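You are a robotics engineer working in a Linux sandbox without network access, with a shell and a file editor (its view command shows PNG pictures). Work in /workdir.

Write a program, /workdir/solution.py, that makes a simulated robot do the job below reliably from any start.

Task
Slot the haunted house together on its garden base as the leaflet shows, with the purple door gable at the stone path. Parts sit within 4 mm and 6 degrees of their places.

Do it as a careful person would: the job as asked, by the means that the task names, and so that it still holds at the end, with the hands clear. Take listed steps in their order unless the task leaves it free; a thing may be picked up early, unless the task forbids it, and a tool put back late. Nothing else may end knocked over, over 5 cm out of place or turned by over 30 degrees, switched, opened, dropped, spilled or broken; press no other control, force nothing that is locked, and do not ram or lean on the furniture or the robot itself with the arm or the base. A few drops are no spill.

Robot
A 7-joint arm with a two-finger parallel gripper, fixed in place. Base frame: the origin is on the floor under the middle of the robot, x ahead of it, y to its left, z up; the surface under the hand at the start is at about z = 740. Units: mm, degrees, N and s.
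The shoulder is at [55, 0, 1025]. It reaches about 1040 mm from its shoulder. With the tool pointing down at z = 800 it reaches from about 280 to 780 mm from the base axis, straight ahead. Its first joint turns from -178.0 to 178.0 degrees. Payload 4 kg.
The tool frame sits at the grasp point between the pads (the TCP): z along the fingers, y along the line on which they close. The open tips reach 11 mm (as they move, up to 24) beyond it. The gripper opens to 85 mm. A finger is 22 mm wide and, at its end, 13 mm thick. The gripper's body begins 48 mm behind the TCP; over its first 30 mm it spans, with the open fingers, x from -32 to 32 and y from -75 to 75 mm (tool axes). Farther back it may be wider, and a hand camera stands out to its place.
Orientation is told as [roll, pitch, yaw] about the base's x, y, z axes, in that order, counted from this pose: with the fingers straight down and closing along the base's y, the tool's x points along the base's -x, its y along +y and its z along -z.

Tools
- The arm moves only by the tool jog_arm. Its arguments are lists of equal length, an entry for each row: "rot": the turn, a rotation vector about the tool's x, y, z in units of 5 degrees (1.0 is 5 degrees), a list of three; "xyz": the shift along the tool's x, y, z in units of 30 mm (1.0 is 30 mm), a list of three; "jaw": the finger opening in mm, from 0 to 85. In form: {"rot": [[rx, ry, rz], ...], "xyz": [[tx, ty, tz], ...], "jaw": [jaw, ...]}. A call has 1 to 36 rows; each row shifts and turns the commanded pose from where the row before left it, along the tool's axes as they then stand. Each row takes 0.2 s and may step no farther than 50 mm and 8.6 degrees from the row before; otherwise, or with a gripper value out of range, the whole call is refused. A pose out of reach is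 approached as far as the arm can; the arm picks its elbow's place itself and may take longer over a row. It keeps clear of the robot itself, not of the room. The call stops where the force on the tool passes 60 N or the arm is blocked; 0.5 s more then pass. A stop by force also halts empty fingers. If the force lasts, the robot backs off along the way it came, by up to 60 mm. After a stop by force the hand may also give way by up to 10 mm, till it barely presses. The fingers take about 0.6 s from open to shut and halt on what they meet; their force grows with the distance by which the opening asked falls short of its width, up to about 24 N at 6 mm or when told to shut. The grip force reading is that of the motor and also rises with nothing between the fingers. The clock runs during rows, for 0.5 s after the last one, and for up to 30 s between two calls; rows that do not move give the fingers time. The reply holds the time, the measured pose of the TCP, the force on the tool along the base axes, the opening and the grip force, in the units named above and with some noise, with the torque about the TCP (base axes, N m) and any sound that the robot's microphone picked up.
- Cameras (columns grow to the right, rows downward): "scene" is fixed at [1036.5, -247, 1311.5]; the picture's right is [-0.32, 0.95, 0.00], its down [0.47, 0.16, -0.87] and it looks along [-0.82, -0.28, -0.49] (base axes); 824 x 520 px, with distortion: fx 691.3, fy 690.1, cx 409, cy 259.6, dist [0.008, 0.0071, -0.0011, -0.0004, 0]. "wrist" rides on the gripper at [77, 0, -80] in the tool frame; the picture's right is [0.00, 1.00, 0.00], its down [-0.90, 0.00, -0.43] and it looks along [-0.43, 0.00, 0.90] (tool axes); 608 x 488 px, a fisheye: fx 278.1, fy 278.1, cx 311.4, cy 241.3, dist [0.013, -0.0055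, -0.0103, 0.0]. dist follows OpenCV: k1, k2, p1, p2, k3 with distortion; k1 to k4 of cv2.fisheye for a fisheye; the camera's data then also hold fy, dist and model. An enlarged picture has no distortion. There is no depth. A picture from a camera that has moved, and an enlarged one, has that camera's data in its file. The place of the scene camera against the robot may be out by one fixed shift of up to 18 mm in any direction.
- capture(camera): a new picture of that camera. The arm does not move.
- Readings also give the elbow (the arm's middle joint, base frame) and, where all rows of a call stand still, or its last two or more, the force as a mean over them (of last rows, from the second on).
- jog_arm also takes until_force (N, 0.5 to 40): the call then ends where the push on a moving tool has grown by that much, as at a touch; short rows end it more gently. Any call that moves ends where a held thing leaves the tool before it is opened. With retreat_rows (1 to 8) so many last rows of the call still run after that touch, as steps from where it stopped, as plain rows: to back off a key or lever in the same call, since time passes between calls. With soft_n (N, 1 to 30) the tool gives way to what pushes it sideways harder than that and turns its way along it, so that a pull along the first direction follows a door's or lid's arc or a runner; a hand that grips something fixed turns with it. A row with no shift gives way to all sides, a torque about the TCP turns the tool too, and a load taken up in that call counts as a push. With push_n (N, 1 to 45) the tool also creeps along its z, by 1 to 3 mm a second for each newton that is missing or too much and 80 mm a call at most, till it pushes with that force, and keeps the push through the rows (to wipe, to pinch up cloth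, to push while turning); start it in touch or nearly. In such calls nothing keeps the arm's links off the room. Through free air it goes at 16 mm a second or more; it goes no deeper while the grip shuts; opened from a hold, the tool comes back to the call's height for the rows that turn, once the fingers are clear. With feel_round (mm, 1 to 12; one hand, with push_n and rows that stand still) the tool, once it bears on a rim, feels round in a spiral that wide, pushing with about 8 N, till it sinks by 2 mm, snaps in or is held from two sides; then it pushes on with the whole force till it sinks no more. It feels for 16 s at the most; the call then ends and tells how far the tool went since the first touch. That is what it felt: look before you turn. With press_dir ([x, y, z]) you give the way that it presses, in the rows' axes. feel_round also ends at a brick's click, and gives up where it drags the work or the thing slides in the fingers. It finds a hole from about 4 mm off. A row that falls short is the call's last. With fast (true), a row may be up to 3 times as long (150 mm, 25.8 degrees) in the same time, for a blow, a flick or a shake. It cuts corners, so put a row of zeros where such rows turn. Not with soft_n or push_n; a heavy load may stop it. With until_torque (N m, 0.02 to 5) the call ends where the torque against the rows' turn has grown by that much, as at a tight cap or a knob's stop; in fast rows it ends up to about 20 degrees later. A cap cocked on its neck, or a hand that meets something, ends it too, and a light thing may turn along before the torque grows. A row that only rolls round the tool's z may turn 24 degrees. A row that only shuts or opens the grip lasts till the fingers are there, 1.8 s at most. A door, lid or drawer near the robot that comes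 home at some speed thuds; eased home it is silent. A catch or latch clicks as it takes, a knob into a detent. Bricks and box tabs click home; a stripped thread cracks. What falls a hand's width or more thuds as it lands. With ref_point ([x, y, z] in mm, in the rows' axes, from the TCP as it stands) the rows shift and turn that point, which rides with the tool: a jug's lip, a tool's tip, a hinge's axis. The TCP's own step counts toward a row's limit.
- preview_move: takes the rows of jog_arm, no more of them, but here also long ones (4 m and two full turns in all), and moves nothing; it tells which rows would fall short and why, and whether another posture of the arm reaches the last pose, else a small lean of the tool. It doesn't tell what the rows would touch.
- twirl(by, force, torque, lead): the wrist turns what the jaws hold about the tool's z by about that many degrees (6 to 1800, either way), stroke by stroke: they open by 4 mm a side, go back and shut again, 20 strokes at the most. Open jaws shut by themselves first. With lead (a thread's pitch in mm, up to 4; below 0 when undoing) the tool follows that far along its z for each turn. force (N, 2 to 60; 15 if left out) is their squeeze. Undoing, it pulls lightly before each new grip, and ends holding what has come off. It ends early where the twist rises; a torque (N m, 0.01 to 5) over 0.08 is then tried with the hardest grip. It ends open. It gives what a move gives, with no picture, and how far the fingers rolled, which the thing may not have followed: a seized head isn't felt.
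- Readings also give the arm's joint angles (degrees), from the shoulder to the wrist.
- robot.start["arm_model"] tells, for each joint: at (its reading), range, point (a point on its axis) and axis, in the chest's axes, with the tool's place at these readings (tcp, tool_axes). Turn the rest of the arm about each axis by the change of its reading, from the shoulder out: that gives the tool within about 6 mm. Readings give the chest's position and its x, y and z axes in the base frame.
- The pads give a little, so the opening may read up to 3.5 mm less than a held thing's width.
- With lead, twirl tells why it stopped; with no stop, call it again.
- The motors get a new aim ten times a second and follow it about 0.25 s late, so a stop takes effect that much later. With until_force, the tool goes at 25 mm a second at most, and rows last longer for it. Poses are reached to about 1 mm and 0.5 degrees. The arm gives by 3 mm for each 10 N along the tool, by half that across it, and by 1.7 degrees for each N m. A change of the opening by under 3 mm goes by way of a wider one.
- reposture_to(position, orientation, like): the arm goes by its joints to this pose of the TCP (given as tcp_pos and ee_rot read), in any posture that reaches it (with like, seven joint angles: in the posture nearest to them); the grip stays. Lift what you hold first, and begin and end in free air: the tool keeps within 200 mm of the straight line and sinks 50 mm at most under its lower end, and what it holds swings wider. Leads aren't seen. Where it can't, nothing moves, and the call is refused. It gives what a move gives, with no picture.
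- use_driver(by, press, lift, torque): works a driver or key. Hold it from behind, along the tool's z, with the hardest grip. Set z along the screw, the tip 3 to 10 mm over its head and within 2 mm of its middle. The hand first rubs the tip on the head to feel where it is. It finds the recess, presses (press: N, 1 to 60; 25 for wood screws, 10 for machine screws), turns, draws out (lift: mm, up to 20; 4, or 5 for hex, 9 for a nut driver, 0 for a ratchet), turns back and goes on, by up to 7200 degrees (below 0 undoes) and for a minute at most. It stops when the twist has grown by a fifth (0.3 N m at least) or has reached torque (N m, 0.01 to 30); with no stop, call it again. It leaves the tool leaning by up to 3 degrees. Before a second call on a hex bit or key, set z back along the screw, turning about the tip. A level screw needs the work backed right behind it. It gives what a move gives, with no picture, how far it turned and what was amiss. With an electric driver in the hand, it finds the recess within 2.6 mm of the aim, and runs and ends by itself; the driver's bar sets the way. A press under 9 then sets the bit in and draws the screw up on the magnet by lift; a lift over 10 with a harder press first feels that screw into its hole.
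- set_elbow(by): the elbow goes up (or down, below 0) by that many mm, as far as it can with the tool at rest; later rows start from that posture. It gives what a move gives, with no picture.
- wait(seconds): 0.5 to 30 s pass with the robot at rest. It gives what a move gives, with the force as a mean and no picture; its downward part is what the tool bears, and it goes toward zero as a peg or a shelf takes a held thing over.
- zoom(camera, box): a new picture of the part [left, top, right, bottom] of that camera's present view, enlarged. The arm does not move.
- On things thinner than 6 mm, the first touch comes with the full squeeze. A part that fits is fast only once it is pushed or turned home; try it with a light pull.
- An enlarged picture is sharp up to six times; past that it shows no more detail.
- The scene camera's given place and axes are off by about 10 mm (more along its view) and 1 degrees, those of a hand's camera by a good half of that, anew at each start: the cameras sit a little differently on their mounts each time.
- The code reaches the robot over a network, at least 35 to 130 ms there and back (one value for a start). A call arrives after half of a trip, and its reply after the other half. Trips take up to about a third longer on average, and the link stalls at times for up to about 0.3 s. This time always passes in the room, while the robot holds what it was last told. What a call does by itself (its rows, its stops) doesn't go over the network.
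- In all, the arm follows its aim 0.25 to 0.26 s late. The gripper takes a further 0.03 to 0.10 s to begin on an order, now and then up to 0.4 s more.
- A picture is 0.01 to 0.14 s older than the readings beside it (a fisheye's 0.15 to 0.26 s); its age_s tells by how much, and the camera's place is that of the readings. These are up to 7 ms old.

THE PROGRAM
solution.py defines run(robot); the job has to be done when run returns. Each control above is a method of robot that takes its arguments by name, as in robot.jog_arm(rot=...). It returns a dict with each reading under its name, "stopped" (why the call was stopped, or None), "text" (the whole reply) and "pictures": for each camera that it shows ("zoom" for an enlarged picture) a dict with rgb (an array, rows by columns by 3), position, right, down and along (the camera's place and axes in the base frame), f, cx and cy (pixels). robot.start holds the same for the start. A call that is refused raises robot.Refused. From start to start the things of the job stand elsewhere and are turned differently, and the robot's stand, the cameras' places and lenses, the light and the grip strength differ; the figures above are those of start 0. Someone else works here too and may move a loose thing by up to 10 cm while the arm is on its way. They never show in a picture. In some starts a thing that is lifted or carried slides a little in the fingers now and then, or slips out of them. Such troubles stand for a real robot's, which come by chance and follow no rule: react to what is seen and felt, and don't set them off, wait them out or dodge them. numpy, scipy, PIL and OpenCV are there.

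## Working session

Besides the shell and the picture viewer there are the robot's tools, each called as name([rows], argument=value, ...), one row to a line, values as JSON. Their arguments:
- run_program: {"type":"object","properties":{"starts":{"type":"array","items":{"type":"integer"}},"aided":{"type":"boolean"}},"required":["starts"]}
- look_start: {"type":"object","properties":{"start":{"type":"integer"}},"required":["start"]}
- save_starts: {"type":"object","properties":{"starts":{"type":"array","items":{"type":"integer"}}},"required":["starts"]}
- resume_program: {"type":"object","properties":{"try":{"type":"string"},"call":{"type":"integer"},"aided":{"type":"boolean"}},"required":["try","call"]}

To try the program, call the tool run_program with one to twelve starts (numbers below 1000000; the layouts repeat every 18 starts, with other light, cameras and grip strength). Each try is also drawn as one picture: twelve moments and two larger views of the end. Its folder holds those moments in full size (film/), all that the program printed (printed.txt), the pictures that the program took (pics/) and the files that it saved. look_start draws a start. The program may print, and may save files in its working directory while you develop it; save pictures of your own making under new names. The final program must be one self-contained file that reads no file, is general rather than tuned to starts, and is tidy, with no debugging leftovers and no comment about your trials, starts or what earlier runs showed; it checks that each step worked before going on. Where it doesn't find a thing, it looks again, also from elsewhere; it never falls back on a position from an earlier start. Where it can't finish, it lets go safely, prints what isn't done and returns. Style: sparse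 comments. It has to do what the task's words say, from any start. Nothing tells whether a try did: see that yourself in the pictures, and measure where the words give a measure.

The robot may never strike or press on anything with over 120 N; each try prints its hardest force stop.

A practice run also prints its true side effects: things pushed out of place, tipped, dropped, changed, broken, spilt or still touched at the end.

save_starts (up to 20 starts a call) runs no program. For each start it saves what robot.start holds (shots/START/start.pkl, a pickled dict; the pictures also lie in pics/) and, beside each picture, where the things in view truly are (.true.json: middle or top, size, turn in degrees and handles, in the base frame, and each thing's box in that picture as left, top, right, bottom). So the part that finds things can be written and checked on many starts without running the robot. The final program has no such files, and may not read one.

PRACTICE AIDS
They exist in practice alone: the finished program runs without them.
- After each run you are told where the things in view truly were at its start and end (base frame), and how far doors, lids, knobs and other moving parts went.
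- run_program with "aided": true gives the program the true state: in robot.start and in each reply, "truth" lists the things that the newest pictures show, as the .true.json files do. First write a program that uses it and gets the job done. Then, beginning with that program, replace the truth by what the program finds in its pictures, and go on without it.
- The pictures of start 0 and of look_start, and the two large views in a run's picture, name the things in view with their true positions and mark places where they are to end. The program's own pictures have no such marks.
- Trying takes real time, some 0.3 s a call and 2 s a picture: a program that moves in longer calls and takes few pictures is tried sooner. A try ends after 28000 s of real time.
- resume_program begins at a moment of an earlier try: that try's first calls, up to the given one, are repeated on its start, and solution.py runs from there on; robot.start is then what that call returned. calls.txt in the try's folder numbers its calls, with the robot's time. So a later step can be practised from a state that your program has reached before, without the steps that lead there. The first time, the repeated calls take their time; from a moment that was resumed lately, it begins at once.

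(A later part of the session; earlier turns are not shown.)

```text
[193 304s]   down True [ 0.3  -0.14  0.87  0.07 -0.03  0.11] [-1.2, -0.9, 0.9]
[194 304s]   relocate base 0.57 [-0.76  0.2   0.    0.    0.   -0.07]
[196 304s] find base 0.10 0.08 [ 177.1 -651.7  755.7   -0.    -0.  -167.5]
[196 304s]   scene 0.02 [ 2.3 -0.5 -1.8 -0.  -0.1 -1.2]
[196 304s]   hold 0.74 [0.74 0.43 0.27 0.28 0.22 0.37 0.48] [ 0.56  0.2   0.31 -0.02 -0.21  0.11]
[196 304s]      truth: est-true [0.5 1.1 0.5] tilt est/true 0.2 0 
[196 304s]   seated True [ 1.59 -0.05  1.18  0.05 -0.24  0.3 ]
[200 312s]   relocate base 0.78 [ 0.42 -1.03  0.    0.    0.    0.36]
[201 312s]   check 0.86 [0.1  0.06 0.24 0.04 0.05 0.06] [ 0.31 -0.24  0.71 -0.17 -0.24 -0.15]
real 625 cpu 43

start 6: the program ran to its end; ended at 325 s after 206 calls; force stops 0; side effects: none; picture: runs/012_start6/film.png
truly, at the start (base frame, mm): garden base middle [601.0, -369.0, 748.0], turned -132.0 degrees; door gable middle [750.0, -231.0, 811.0], turned -132.0 degrees; window gable middle [498.0, -551.0, 811.0], turned -133.0 degrees; bare tree middle [443.0, -501.0, 796.0], turned -133.0 degrees; ghost middle [639.0, -130.0, 778.0], turned -132.0 degrees; house side middle [694.0, -180.0, 779.0], turned -132.0 degrees; house side middle [387.0, -450.0, 779.0], turned -133.0 degrees; house roof middle [486.0, -218.0, 789.0], turned 120.0 degrees; slotted block middle [694.0, -180.0, 748.0], turned -132.0 degrees
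truly, at the end (base frame, mm): garden base middle [602.0, -369.0, 748.0], turned -132.0 degrees; door gable middle [606.0, -334.0, 811.0], turned -131.0 degrees; window gable middle [663.0, -385.0, 811.0], turned -131.0 degrees; bare tree middle [579.0, -440.0, 796.0], turned -132.0 degrees; ghost middle [526.0, -382.0, 778.0], turned -131.0 degrees; house side middle [607.0, -391.0, 791.0], turned 139.0 degrees; house side middle [662.0, -328.0, 791.0], turned -41.0 degrees; house roof middle [634.0, -359.0, 860.0], turned -132.0 degrees; slotted block middle [442.0, -500.0, 748.0], turned -133.0 degrees; slotted block middle [694.0, -180.0, 748.0], turned -132.0 degrees
1.1  0.1] tilt est/true 0.2 0 
[159 250s]   relocate base 0.82 [ 0.13 -0.89  0.    0.    0.    0.21]
[161 258s]   relocate base 0.81 [ 0.78 -0.2   0.    0.    0.   -0.12]
[163 258s]   scene 0.79 [-6.1  3.1 29.9 -0.8  0.8  1.6]
[163 258s]   hold 0.75 [0.75 0.49 0.31 0.34 0.32 0.3  0.27] [ 0.13  0.07  0.59 -0.06  0.18  0.08]
[163 258s]      truth: est-true [-0.1 -1.   0.1] tilt est/true 0.1 0 
[167 264s]   entry [-0.32 -0.12  3.49] [0.1  0.12 0.09]
[168 267s]   down True [-0.52 -0.34  0.69  0.1   0.12  0.09] [0.2, -0.8, 0.7]
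[169 267s]   relocate base 0.86 [-0.17  0.03  0.    0.    0.   -0.02]
[171 267s]   scene 0.92 [-4.3  3.3 29.6 -0.8  0.7  1.5]
[171 267s]   hold 0.77 [0.77 0.47 0.37 0.33 0.34 0.3  0.29] [-0.03  0.14 -0.27 -0.1  -0.27  0.06]
[171 267s]      truth: est-true [ 0.5 -1.2  0.5] tilt est/true 0.1 0 
[171 267s]   seated True [-0.36 -0.21  0.42 -0.   -0.14  0.16]
[175 274s]   relocate base 0.83 [0.07 0.16 0.   0.   0.   0.02]
[176 274s]   check 0.81 [0.11 0.1  0.34 0.09 0.13 0.08] [-0.33 -0.29  0.23  0.04  0.03  0.06]
[176 274s] plan tree cost 9 lean 0 stretch 638 686 twist -80 -91
[178 278s]   relocate rack 0.82 [ 0.14 -0.9   0.    0.    0.   -0.4 ]
[180 281s]   relocate rack 0.80 [ 0.26  0.09  0.    0.    0.   -0.04]
[182 286s]   grip 3.9 33.7 [-0.26  0.11 -0.6  -0.1   0.   -0.2 ]
[183 286s]   hold 0.74 [0.74] [ 0.69 -0.72  0.01  0.26 -0.73 -0.33]
[183 286s]      truth: est-true [ 1.2 -0.8  0.4] tilt est/true 0.7 0 
[186 292s]   relocate base 0.82 [-0.28  0.14  0.    0.    0.   -0.03]
[188 299s]   relocate base 0.86 [-0.16  0.2   0.    0.    0.   -0.01]
[190 299s]   scene 0.89 [-6.3  4.6 28.9 -0.8  0.8  1.6]
[190 299s]   hold 0.65 [0.65 0.3  0.06 0.27 0.25 0.39 0.13] [-0.03 -0.03  0.41 -0.24  0.17  0.15]
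[190 299s]      truth: est-true [ 0.7 -1.   0.2] tilt est/true 0.4 1 
[196 307s]   entry [ 0.11 -0.14  3.32] [-0.18 -0.25 -0.12]
[197 311s]   down True [-0.21  0.11  0.31  0.22  0.05 -0.12] [-0.5, -0.6, -0.5]
[198 311s]   relocate base 0.86 [-0.76  0.04  0.    0.    0.    0.1 ]
[200 311s]   scene 0.89 [-7.4  5.1 28.8 -0.7  0.9  1.6]
[200 311s]   hold 0.36 [0.33 0.18 0.13 0.13 0.24 0.36 0.35] [ -0.15  -0.57 -24.51   0.7   -0.32  -0.15]
[200 311s]      truth: est-true [  0.1  -2.  -23.8] tilt est/true 1.0 1 <<<<<
[200 311s]   seated True [ 0.43 -0.52 -0.38  0.92 -0.28 -0.37]
[204 318s]   relocate base 0.82 [0.2  0.07 0.   0.   0.   0.01]
[205 318s]   check 0.91 [0.1  0.08 0.26 0.04 0.05 0.06] [ 0.45 -0.75  0.72 -0.23 -0.26 -0.33]
real 595 cpu 41

start 8: the program ran to its end; ended at 476 s after 321 calls; force stops 0; side effects: none; picture: runs/012_start8/film.png
truly, at the start (base frame, mm): garden base middle [310.0, -620.0, 748.0], turned 169.0 degrees; door gable middle [500.0, -584.0, 811.0], turned 176.0 degrees; window gable middle [108.0, -604.0, 811.0], turned 179.0 degrees; bare tree middle [109.0, -529.0, 796.0], turned 179.0 degrees; ghost middle [509.0, -434.0, 778.0], turned 176.0 degrees; house side middle [505.0, -509.0, 779.0], turned 176.0 degrees; house side middle [110.0, -454.0, 779.0], turned 179.0 degrees; house roof middle [315.0, -414.0, 789.0], turned 170.0 degrees; slotted block middle [109.0, -529.0, 748.0], turned 179.0 degrees; slotted block middle [505.0, -509.0, 748.0], turned 176.0 degrees
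truly, at the end (base frame, mm): garden base middle [298.0, -600.0, 748.0], turned 166.0 degrees; door gable middle [330.0, -588.0, 811.0], turned 166.0 degrees; window gable middle [311.0, -662.0, 811.0], turned 166.0 degrees; bare tree middle [225.0, -612.0, 796.0], turned 166.0 degrees; ghost middle [252.0, -539.0, 778.0], turned 165.0 degrees; house side middle [280.0, -614.0, 791.0], turned 76.0 degrees; house side middle [362.0, -635.0, 791.0], turned 75.0 degrees; house roof middle [321.0, -626.0, 860.0], turned 166.0 degrees; slotted block middle [108.0, -527.0, 748.0], turned 179.0 degrees; slotted block middle [505.0, -509.0, 748.0], turned 176.0 degrees
0 434s]   scene 0.73 [-15.7   1.3  25.4  -0.5  -0.4   0.6]
[290 434s]   hold 0.67 [0.67 0.4  0.22 0.2  0.23 0.33 0.28] [0.03 0.22 0.26 0.08 0.06 0.01]
[290 434s]      truth: est-true [ 0.4 -0.3 -0.5] tilt est/true 0.3 1 
[291 437s]   entry [-0.52  0.15  3.26] [-0.22  0.25 -0.05]
[292 438s]   down True [-1.13  0.63 11.36 -0.32  0.25 -0.04] [-0.2, 0.0, 0.5]
[293 438s]   relocate base 0.76 [-0.06  0.07  0.    0.    0.   -0.07]
[295 438s]   scene 0.73 [-15.8   1.5  25.4  -0.5  -0.4   0.6]
[295 438s]   hold 0.63 [0.63 0.33 0.2  0.2  0.19 0.29 0.28] [ 0.04  0.17  0.24  0.08 -0.07 -0.01]
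[295 438s]      truth: est-true [ 0.2 -0.1 -0.9] tilt est/true 0.3 1 
[295 438s]   seated True [-1.07  0.81 11.6  -0.24  0.17  0.01]
[297 443s]   relocate base 0.77 [-0.02 -0.26  0.    0.    0.    0.05]
[299 443s]   scene 0.73 [-16.2   1.2  25.1  -0.5  -0.3   0.6]
[299 443s]   hold 0.60 [0.6  0.32 0.2  0.18 0.2  0.24 0.24] [-0.2  -0.31 -0.2  -0.07  0.07 -0.01]
[299 443s]      truth: est-true [ 0.6 -0.6 -0. ] tilt est/true 0.3 1 
[300 446s]   entry [-0.01  0.67  3.8 ] [-0.21  0.24 -0.05]
[301 448s]   down True [-0.29  0.01  8.9  -0.21  0.24 -0.05] [-0.1, 0.3, 0.8]
[302 448s]   relocate base 0.77 [-0.2   0.45  0.    0.    0.   -0.02]
[304 448s]   scene 0.72 [-14.8   2.   25.1  -0.5  -0.4   0.6]
[304 448s]   hold 0.60 [0.6  0.36 0.26 0.2  0.22 0.31 0.42] [ 0.07 -0.05 -0.05 -0.13 -0.11  0.03]
[304 448s]      truth: est-true [-0.2 -0.4 -0.7] tilt est/true 0.4 1 
[304 448s]   seated True [-0.04 -0.47  8.85 -0.34  0.13  0.  ]
[306 452s]   relocate base 0.74 [ 0.14 -0.49  0.    0.    0.    0.04]
[308 452s]   scene 0.72 [-16.8   1.2  24.8  -0.5  -0.3   0.7]
[308 452s]   hold 0.63 [0.63 0.32 0.22 0.2  0.23 0.31 0.3 ] [ 0.22 -0.04  0.3   0.11  0.06  0.1 ]
[308 452s]      truth: est-true [ 0.2 -0.8 -0.2] tilt est/true 0.3 1 
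[311 457s]   entry [-0.56 -0.67  2.05] [-0.23  0.19  0.06]
[312 460s]   down True [ 0.09 -0.88  0.65 -0.13  0.19  0.06] [0.1, 0.0, 0.3]
[313 460s]   relocate base 0.70 [-0.67  0.06  0.    0.    0.   -0.1 ]
[315 460s]   scene 0.72 [-14.8   1.7  25.2  -0.5  -0.4   0.6]
[315 460s]   hold 0.67 [0.67 0.38 0.23 0.23 0.19 0.35 0.32] [ 0.16  0.04 -0.71  0.01 -0.38 -0.12]
[315 460s]      truth: est-true [-0.3 -0.4 -0.6] tilt est/true 0.2 1 
[315 460s]   seated True [ 0.86 -0.78 -0.06 -0.11 -0.19  0.04]
[319 469s]   relocate base 0.68 [ 0.37 -1.23  0.    0.    0.    0.05]
[320 469s]   check 0.85 [0.1  0.07 0.26 0.04 0.05 0.07] [ 0.53 -0.8   1.6  -0.39 -0.29 -0.09]
real 899 cpu 77

start 11: the program ran to its end; ended at 327 s after 215 calls; force stops 0; side effects: none; picture: runs/012_start11/film.png
truly, at the start (base frame, mm): garden base middle [318.0, -609.0, 748.0], turned -169.0 degrees; door gable middle [510.0, -610.0, 811.0], turned 180.0 degrees; window gable middle [127.0, -556.0, 811.0], turned -173.0 degrees; bare tree middle [118.0, -482.0, 796.0], turned -173.0 degrees; ghost middle [510.0, -460.0, 778.0], turned 180.0 degrees; house side middle [510.0, -535.0, 779.0], turned 180.0 degrees; house side middle [109.0, -407.0, 779.0], turned -173.0 degrees; house roof middle [517.0, -359.0, 789.0], turned -6.0 degrees; slotted block middle [118.0, -482.0, 748.0], turned -173.0 degrees; short leg middle [-204.0, -631.0, 775.0], turned 0.0 degrees; short leg middle [-204.0, -677.0, 775.0], turned 0.0 degrees; long leg middle [-196.0, -723.0, 777.0], turned 0.0 degrees; leg block middle [-200.0, -700.0, 751.0], turned 180.0 degrees; long leg middle [-196.0, -769.0, 777.0], turned 0.0 degrees
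truly, at the end (base frame, mm): garden base middle [317.0, -609.0, 748.0], turned -169.0 degrees; door gable middle [341.0, -584.0, 811.0], turned -168.0 degrees; window gable middle [356.0, -658.0, 811.0], turned -168.0 degrees; bare tree middle [256.0, -652.0, 796.0], turned -169.0 degrees; ghost middle [249.0, -574.0, 778.0], turned -169.0 degrees; house side middle [390.0, -613.0, 791.0], turned 101.0 degrees; house side middle [307.0, -630.0, 791.0], turned -79.0 degrees; house roof middle [348.0, -621.0, 860.0], turned 11.0 degrees; slotted block middle [117.0, -477.0, 748.0], turned -174.0 degrees; slotted block middle [510.0, -534.0, 748.0], turned 180.0 degrees
 0.1 0 
[173 260s]   relocate base 0.87 [-0.12 -0.31  0.    0.    0.    0.11]
[175 267s]   relocate base 0.79 [ 0.47 -0.46  0.    0.    0.    0.1 ]
[177 267s]   scene 0.80 [-15.8  -9.5  -4.   -0.3   0.4  -0.1]
[177 267s]   hold 0.68 [0.68 0.57 0.4  0.33 0.32 0.21 0.28] [ 0.82 -0.56  0.38 -0.09 -0.01  0.07]
[177 267s]      truth: est-true [ 0.1 -0.7  0.5] tilt est/true 0.1 0 
[178 270s]   entry [ 0.13 -0.35  1.88] [-0.23 -0.02 -0.19]
[179 273s]   down True [-0.2   0.07  0.28 -0.23 -0.02 -0.19] [-0.2, -0.1, 0.2]
[180 273s]   relocate base 0.79 [ 0.16  0.74  0.    0.    0.   -0.04]
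[182 273s]   scene 0.88 [-13.7  -9.8  -4.   -0.3   0.3   0. ]
[182 273s]   hold 0.60 [0.6  0.47 0.4  0.36 0.34 0.36 0.21] [-0.53  0.55 -0.46 -0.09  0.23  0.36]
[182 273s]      truth: est-true [-0.7 -1.  -0.6] tilt est/true 0.4 0 
[182 273s]   seated True [-0.85 -0.08 -0.18 -0.32  0.21  0.21]
[186 280s]   relocate base 0.82 [-0.46 -0.43  0.    0.    0.    0.21]
[187 280s]   check 0.77 [0.14 0.11 0.41 0.09 0.15 0.08] [-0.35  0.14  0.03 -0.18 -0.17 -0.24]
[187 280s] plan tree cost 9 lean 0 stretch 494 688 twist -90 -95
[189 283s]   relocate rack 0.80 [-0.54 -0.89  0.    0.    0.   -0.1 ]
[191 286s]   relocate rack 0.84 [ 0.31 -0.16  0.    0.    0.   -0.02]
[193 291s]   grip 4.3 19.5 [-0.54 -0.01  0.13  0.   -0.1   0.3 ]
[194 291s]   hold 0.75 [0.75] [ 1.04 -0.48  0.01  0.42 -0.77 -0.14]
[194 291s]      truth: est-true [ 0.1 -1.1 -0.1] tilt est/true 0.9 0 
[197 297s]   relocate base 0.79 [-0.04 -0.19  0.    0.    0.   -0.31]
[199 304s]   relocate base 0.80 [-0.33  0.44  0.    0.    0.    0.03]
[201 304s]   scene 0.85 [-14.7  -8.6  -4.1  -0.3   0.3   0.1]
[201 304s]   hold 0.71 [0.71 0.45 0.22 0.2  0.2  0.3  0.28] [-0.47  0.03  0.17 -0.37  0.13 -0.02]
[201 304s]      truth: est-true [-0.1 -0.4 -0.6] tilt est/true 0.4 1 
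[205 310s]   entry [0.31 0.61 2.67] [ 0.25 -0.14 -0.31]
[206 314s]   down True [ 0.36 -1.15  0.37  0.25 -0.34 -0.3 ] [-0.7, -0.7, -0.3]
[207 314s]   relocate base 0.85 [-0.27 -0.68  0.    0.    0.   -0.22]
[209 314s]   scene 0.85 [-13.8  -9.4  -4.   -0.3   0.3   0.1]
[209 314s]   hold 0.61 [0.61 0.3  0.24 0.25 0.3  0.25 0.26] [ 0.09  0.11 -0.22  0.03  0.14  0.09]
[209 314s]      truth: est-true [ 0.4 -0.7  0. ] tilt est/true 0.3 1 
[209 314s]   seated True [ 0.6  -0.1   0.15  0.29 -0.2   0.01]
[213 321s]   relocate base 0.79 [-0.17  0.    0.    0.    0.    0.  ]
[214 321s]   check 0.85 [0.1  0.07 0.25 0.04 0.05 0.06] [ 0.44 -0.69  1.2  -0.3  -0.2  -0.05]
real 634 cpu 43

start 12: the program ran to its end; ended at 308 s after 203 calls; force stops 0; side effects: none; picture: runs/012_start12/film.png
truly, at the start (base frame, mm): garden base middle [314.0, -562.0, 748.0], turned -178.0 degrees; door gable middle [564.0, -568.0, 811.0], turned -160.0 degrees; window gable middle [116.0, -576.0, 811.0], turned 175.0 degrees; bare tree middle [123.0, -501.0, 796.0], turned 175.0 degrees; ghost middle [514.0, -427.0, 778.0], turned -160.0 degrees; house side middle [539.0, -498.0, 779.0], turned -160.0 degrees; house side middle [129.0, -427.0, 779.0], turned 175.0 degrees; house roof middle [286.0, -397.0, 789.0], turned -170.0 degrees; slotted block middle [539.0, -498.0, 748.0], turned -160.0 degrees; tea light middle [735.0, -400.0, 759.0], turned 0.0 degrees
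truly, at the end (base frame, mm): garden base middle [313.0, -562.0, 748.0], turned -177.0 degrees; door gable middle [341.0, -540.0, 811.0], turned -177.0 degrees; window gable middle [344.0, -616.0, 811.0], turned -177.0 degrees; bare tree middle [123.0, -500.0, 796.0], turned 173.0 degrees; ghost middle [251.0, -517.0, 778.0], turned -178.0 degrees; house side middle [300.0, -581.0, 791.0], turned 93.0 degrees; house side middle [385.0, -576.0, 791.0], turned 93.0 degrees; house roof middle [342.0, -579.0, 860.0], turned -177.0 degrees; slotted block middle [123.0, -500.0, 748.0], turned 174.0 degrees; leaflet middle [261.0, -811.0, 873.0], turned -177.0 degrees; short leg middle [-204.0, -631.0, 775.0], turned 0.0 degrees; short leg middle [-204.0, -677.0, 775.0], turned 0.0 degrees; long leg middle [-196.0, -723.0, 777.0], turned 0.0 degrees
locate base 0.86 [-0.34 -0.01  0.    0.    0.   -0.27]
[165 243s]   check 0.95 [0.05 0.07 0.09 0.05 0.04 0.05] [ 0.05  0.05  0.06 -0.12  0.08  0.01]
[165 243s] plan ghost cost 11 lean 0 stretch 629 556 twist -117 -109
[167 250s]   relocate rack 0.85 [ 0.21 -0.02  0.    0.    0.   -0.32]
[169 256s]   relocate rack 0.77 [-0.55 -0.44  0.    0.    0.    0.02]
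[171 260s]   grip 4.0 38.1 [ 0.71  0.18 -1.    0.1  -0.1  -0.28]
[172 260s]   hold 0.79 [0.79] [-0.38 -0.91  0.    0.21  0.03 -0.34]
[172 260s]      truth: est-true [-0.9 -0.9 -1.2] tilt est/true 0.3 0 
[175 266s]   relocate base 0.76 [ 0.62 -1.33  0.    0.    0.    0.2 ]
[177 274s]   relocate base 0.86 [-0.4   0.42  0.    0.    0.    0.05]
[179 274s] find base 0.15 0.25 [ 345.1 -577.6  754.6    0.     0.   -30.4]
[179 274s]   scene 0.26 [-0.4 -0.2 -2.5 -0.1 -0.  -0. ]
[179 274s]   hold 0.79 [0.79 0.59 0.32 0.36 0.37 0.31 0.29] [-0.31  0.06  0.43 -0.12 -0.38 -0.02]
[179 274s]      truth: est-true [-1.4 -0.9 -1.2] tilt est/true 0.5 0 
[184 280s]   entry [-0.24 -0.15  3.24] [ 0.29 -0.05 -0.08]
[185 284s]   down True [ 0.27  0.47 -0.36  0.29 -0.05 -0.08] [0.6, -0.2, 0.6]
[186 284s]   relocate base 0.89 [0.82 0.54 0.   0.   0.   0.31]
[188 284s] find base 0.16 0.35 [ 334.2 -572.5  754.6    0.     0.   -31.4]
[188 284s]   scene 0.10 [ 0.9 -0.  -3.4 -0.1 -0.  -1. ]
[188 284s]   hold 0.76 [0.76 0.51 0.44 0.41 0.44 0.42 0.31] [ 0.14 -0.03 -0.18  0.01  0.48  0.03]
[188 284s]      truth: est-true [-0.5 -0.5 -0.8] tilt est/true 0.5 0 
[188 284s]   seated True [-0.67 -0.42 -0.54  0.3   0.42 -0.36]
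[192 291s]   relocate base 0.85 [ 0.58 -0.33  0.    0.    0.    0.  ]
[193 291s]   check 0.84 [0.14 0.1  0.38 0.08 0.14 0.08] [-0.04  0.04  0.35  0.13  0.05 -0.27]
[193 291s] plan tree cost 10 lean 0 stretch 516 630 twist -102 -105
[195 294s]   relocate rack 0.91 [-0.56 -1.7   0.    0.    0.   -0.21]
[197 298s]   relocate rack 0.71 [ 0.42  0.09  0.    0.    0.   -0.08]
[200 304s]   grip 4.1 38.7 [ 0.15  0.72 -0.3  -0.    0.1   0.47]
[201 304s]   hold 0.77 [0.77] [ 0.63 -0.91  0.02  0.19 -0.8  -0.34]
[201 304s]      truth: est-true [ 0.6 -1.   0.1] tilt est/true 0.8 0 
[203 308s]     !! stopped in row 8: the held thing left the tool; the commanded pose is now the measured one
[203 308s]     !! 203 stopped in row 8: the held thing left the tool; the commanded pose is now the measured one
[203 308s] Not done: the arm was stopped in row 8: the held thing left the tool; the commanded pose is now the measured one
real 579 cpu 40

start 13: the program ran to its end; ended at 115 s after 105 calls; force stops 0; side effects: house back is still touched; picture: runs/012_start13/film.png
truly, at the start (base frame, mm): garden base middle [224.0, -608.0, 748.0], turned 174.0 degrees; door gable middle [425.0, -582.0, 811.0], turned 175.0 degrees; window gable middle [7.0, -584.0, 811.0], turned 177.0 degrees; bare tree middle [11.0, -509.0, 796.0], turned 177.0 degrees; ghost middle [439.0, -433.0, 778.0], turned 175.0 degrees; house side middle [432.0, -508.0, 779.0], turned 175.0 degrees; house side middle [15.0, -434.0, 779.0], turned 177.0 degrees; house roof middle [199.0, -409.0, 789.0], turned -82.0 degrees; slotted block middle [11.0, -509.0, 748.0], turned 177.0 degrees
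truly, at the end (base frame, mm): garden base middle [224.0, -608.0, 748.0], turned 174.0 degrees; door gable middle [425.0, -582.0, 811.0], turned 175.0 degrees; window gable middle [242.0, -670.0, 834.0], turned 174.0 degrees; bare tree middle [11.0, -511.0, 796.0], turned 176.0 degrees; ghost middle [439.0, -433.0, 778.0], turned 175.0 degrees; house side middle [432.0, -508.0, 779.0], turned 175.0 degrees; house side middle [16.0, -436.0, 779.0], turned 176.0 degrees; house roof middle [199.0, -409.0, 789.0], turned -82.0 degrees; leaflet middle [181.0, -843.0, 873.0], turned 171.0 degrees; slotted block middle [432.0, -508.0, 748.0], turned 175.0 degrees; slotted block middle [11.0, -511.0, 748.0], turned 176.0 degrees; ball of twine middle [567.0, -651.0, 776.0], turned 180.0 degrees; pumpkin stalk middle [655.0, -600.0, 756.0], turned 0.0 degrees
3 85s]   seated True [ 0.46  2.64  9.91 -0.08 -0.15 -0.29]
[75 88s]   relocate base 0.89 [-0.07 -0.21  0.    0.    0.   -0.01]
[77 88s]   scene 0.98 [-16.1  15.5   5.3  -0.9   0.1   1. ]
[77 88s]   hold 0.28 [0.28 0.24 0.19 0.16 0.16 0.15 0.12] [-0.41 -0.14  3.92  0.01  1.28  0.07]
[77 88s]      truth: est-true [-1.8 -2.5  2.4] tilt est/true 1.1 0 <<<<<
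[78 91s]   entry [-0.38 -1.48  2.38] [-0.03  0.02 -0.1 ]
[79 93s]   down True [-0.09 -1.34 13.88 -0.03  0.02 -0.1 ] [0.1, -0.6, 0.2]
[80 93s]   relocate base 0.86 [0.08 0.29 0.   0.   0.   0.01]
[82 93s]   scene 0.99 [-16.2  15.8   5.5  -0.9   0.1   1. ]
[82 93s]   hold 0.46 [0.46 0.2  0.15 0.15 0.15 0.14 0.11] [-0.05  0.18  4.29 -0.08 -1.03 -0.05]
[82 93s]      truth: est-true [-3.  -1.7  6.2] tilt est/true 1.0 1 <<<<<
[82 93s]   seated True [-0.2  -1.44 12.02 -0.11 -1.01 -0.17]
[84 96s]   relocate base 0.89 [ 0.01 -0.18  0.    0.    0.   -0.02]
[86 96s]   scene 0.98 [-16.4  15.9   5.5  -0.9   0.1   1. ]
[86 96s]   hold 0.47 [0.47 0.29 0.21 0.18 0.14 0.2  0.21] [ 0.43 -0.03  5.57  0.06 -0.08  0.1 ]
[86 96s]      truth: est-true [-2.5 -1.5  5.4] tilt est/true 1.1 1 <<<<<
[87 98s]   entry [0.51 0.31 2.95] [ 0.11 -0.08 -0.07]
[88 100s]   down True [ 0.46  0.41 11.85  0.02 -0.09 -0.06] [0.0, 0.9, 0.4]
[89 100s]   relocate base 0.82 [ 0.   -0.03  0.    0.    0.    0.01]
[91 100s]   scene 0.99 [-15.9  15.9   5.5  -0.9   0.1   1. ]
[91 100s]   hold 0.49 [0.49 0.25 0.25 0.23 0.17 0.15 0.17] [ 0.04 -0.07  5.93 -0.07 -0.07  0.05]
[91 100s]      truth: est-true [-2.3 -2.3  5.7] tilt est/true 0.2 0 <<<<<
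[91 100s]   seated True [ 0.49  0.38 12.06 -0.05 -0.16 -0.01]
[93 104s]   relocate base 0.69 [0.04 0.22 0.   0.   0.   0.04]
[95 104s]   scene 0.99 [-15.8  15.9   5.7  -0.9   0.1   1. ]
[95 104s]   hold 0.47 [0.47 0.23 0.23 0.19 0.17 0.15 0.14] [ 0.15  0.06  5.69  0.11 -0.02 -0.22]
[95 104s]      truth: est-true [-2.5 -1.6  5.7] tilt est/true 0.2 0 <<<<<
[100 110s]   entry [-0.11 -0.66  3.45] [ 0.16 -0.17 -0.18]
[101 112s]   down True [ 0.2  -0.42 12.25  0.06 -0.18 -0.27] [0.6, 0.5, 0.5]
[102 112s]   relocate base 0.82 [ 0.05 -0.05  0.    0.    0.   -0.04]
[104 112s]   scene 0.98 [-16.1  15.6   5.5  -0.9   0.1   1. ]
[104 112s]   hold 0.47 [0.47 0.28 0.27 0.23 0.2  0.17 0.19] [-0.17  0.05  5.78 -0.05  0.1   0.12]
[104 112s]      truth: est-true [-2.8 -1.9  6. ] tilt est/true 0.1 0 <<<<<
[104 112s]   seated True [-0.08 -0.34 12.06  0.   -0.08 -0.11]
[105 115s] Not done: the window gable would not go in
real 324 cpu 33

start 14: the program ran to its end; ended at 340 s after 215 calls; force stops 0; side effects: none; picture: runs/012_start14/film.png
truly, at the start (base frame, mm): garden base middle [321.0, -604.0, 748.0], turned 97.0 degrees; door gable middle [536.0, -565.0, 811.0], turned 172.0 degrees; window gable middle [119.0, -618.0, 811.0], turned 179.0 degrees; bare tree middle [120.0, -543.0, 796.0], turned 179.0 degrees; ghost middle [557.0, -416.0, 778.0], turned 172.0 degrees; house side middle [546.0, -491.0, 779.0], turned 172.0 degrees; house side middle [122.0, -468.0, 779.0], turned 179.0 degrees; house roof middle [364.0, -399.0, 789.0], turned -74.0 degrees; short leg middle [-204.0, -631.0, 775.0], turned 0.0 degrees; short leg middle [-204.0, -677.0, 775.0], turned 0.0 degrees; slotted block middle [120.0, -543.0, 748.0], turned 179.0 degrees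; long leg middle [-196.0, -723.0, 777.0], turned 0.0 degrees; leg block middle [-200.0, -700.0, 751.0], turned 180.0 degrees; long leg middle [-196.0, -769.0, 777.0], turned 0.0 degrees
truly, at the end (base frame, mm): garden base middle [315.0, -582.0, 748.0], turned 98.0 degrees; door gable middle [338.0, -607.0, 811.0], turned 98.0 degrees; window gable middle [263.0, -617.0, 811.0], turned 98.0 degrees; bare tree middle [275.0, -518.0, 796.0], turned 98.0 degrees; ghost middle [354.0, -516.0, 778.0], turned 98.0 degrees; house side middle [295.0, -571.0, 791.0], turned -172.0 degrees; house side middle [306.0, -654.0, 791.0], turned -172.0 degrees; house roof middle [301.0, -612.0, 860.0], turned -82.0 degrees; slotted block middle [120.0, -542.0, 748.0], turned 179.0 degrees; slotted block middle [546.0, -491.0, 748.0], turned 172.0 degrees
7  0.  -0.3] tilt est/true 0.1 0 
[170 268s]   relocate base 0.73 [-0.36 -0.64  0.    0.    0.    0.08]
[172 275s]   relocate base 0.75 [ 0.31  0.61  0.    0.    0.   -0.19]
[174 275s]   scene 0.91 [-0.4  8.9 -1.8  0.1  1.  -0.8]
[174 275s]   hold 0.69 [0.69 0.32 0.25 0.3  0.2  0.19 0.25] [-0.48  0.35  1.4   0.05 -0.1  -0.11]
[174 275s]      truth: est-true [-0.   0.7  0.7] tilt est/true 0.2 0 
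[178 281s]   entry [-0.38  0.34  2.5 ] [ 0.06 -0.17 -0.29]
[179 284s]   down True [-0.36  0.02  1.3   0.06 -0.17 -0.29] [0.7, 0.9, 0.3]
[180 284s]   relocate base 0.64 [-0.62 -0.27  0.    0.    0.   -0.22]
[182 284s]   scene 0.92 [-2.9  8.8 -1.9  0.   1.1 -0.7]
[182 284s]   hold 0.78 [0.78 0.18 0.2  0.27 0.25 0.22 0.29] [-0.78 -0.47  1.32  0.03  0.56  0.03]
[182 284s]      truth: est-true [-0.9 -0.2  2.3] tilt est/true 0.4 0 <<<<<
[182 284s]   seated True [-0.34  0.06  2.61  0.09  0.39 -0.03]
[186 291s]   relocate base 0.76 [0.39 0.01 0.   0.   0.   0.19]
[187 291s]   check 0.75 [0.12 0.09 0.41 0.08 0.14 0.08] [-0.12 -0.21  0.54 -0.04  0.03 -0.07]
[187 291s] plan tree cost 13 lean 8 stretch 550 529 twist 83 -15
[189 296s]   relocate rack 0.79 [ 0.21 -0.26  0.    0.    0.    0.06]
[191 299s]   relocate rack 0.83 [-0.02 -0.06  0.    0.    0.    0.05]
[193 304s]   grip 4.0 18.7 [-0.44 -0.42  0.91 -0.05  0.2   0.38]
[194 304s]   hold 0.68 [0.68] [-1.05  0.4   0.    0.18  0.62  0.12]
[194 304s]      truth: est-true [-0.4  0.2  0. ] tilt est/true 0.6 0 
[197 311s]   relocate base 0.86 [ 0.3  -0.19  0.    0.    0.    0.17]
[199 319s]   relocate base 0.80 [ 0.11  0.25  0.    0.    0.   -0.07]
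[201 319s]   scene 0.82 [ 2.1  6.1 -1.8 -0.1  0.9 -0.9]
[201 319s]   hold 0.62 [0.62 0.33 0.36 0.26 0.18 0.26 0.31] [ 0.21 -0.31 -0.04 -0.32  0.2  -0.19]
[201 319s]      truth: est-true [ 0.5 -0.1 -0.7] tilt est/true 0.2 1 
[205 325s]   entry [-0.27 -0.08  2.85] [ 0.06  0.12 -0.29]
[206 328s]   down True [-0.04 -0.02  0.05  0.06  0.12 -0.29] [0.6, -0.6, 0.8]
[207 328s]   relocate base 0.80 [-0.02 -0.18  0.    0.    0.   -0.05]
[209 328s]   scene 0.88 [ 2.1  6.3 -2.2 -0.1  0.9 -0.8]
[209 328s]   hold 0.68 [0.68 0.28 0.2  0.19 0.25 0.15 0.3 ] [-0.03  0.11 -0.76 -0.    0.06  0.06]
[209 328s]      truth: est-true [ 0.4  0.6 -0.7] tilt est/true 0.2 1 
[209 328s]   seated True [-0.08  0.32 -0.71  0.06  0.18 -0.18]
[213 336s]   relocate base 0.68 [-0.1   0.01  0.    0.    0.   -0.06]
[214 336s]   check 0.91 [0.09 0.07 0.28 0.05 0.05 0.08] [-0.29  0.92  1.66  0.19  0.3  -0.24]
real 629 cpu 45
```

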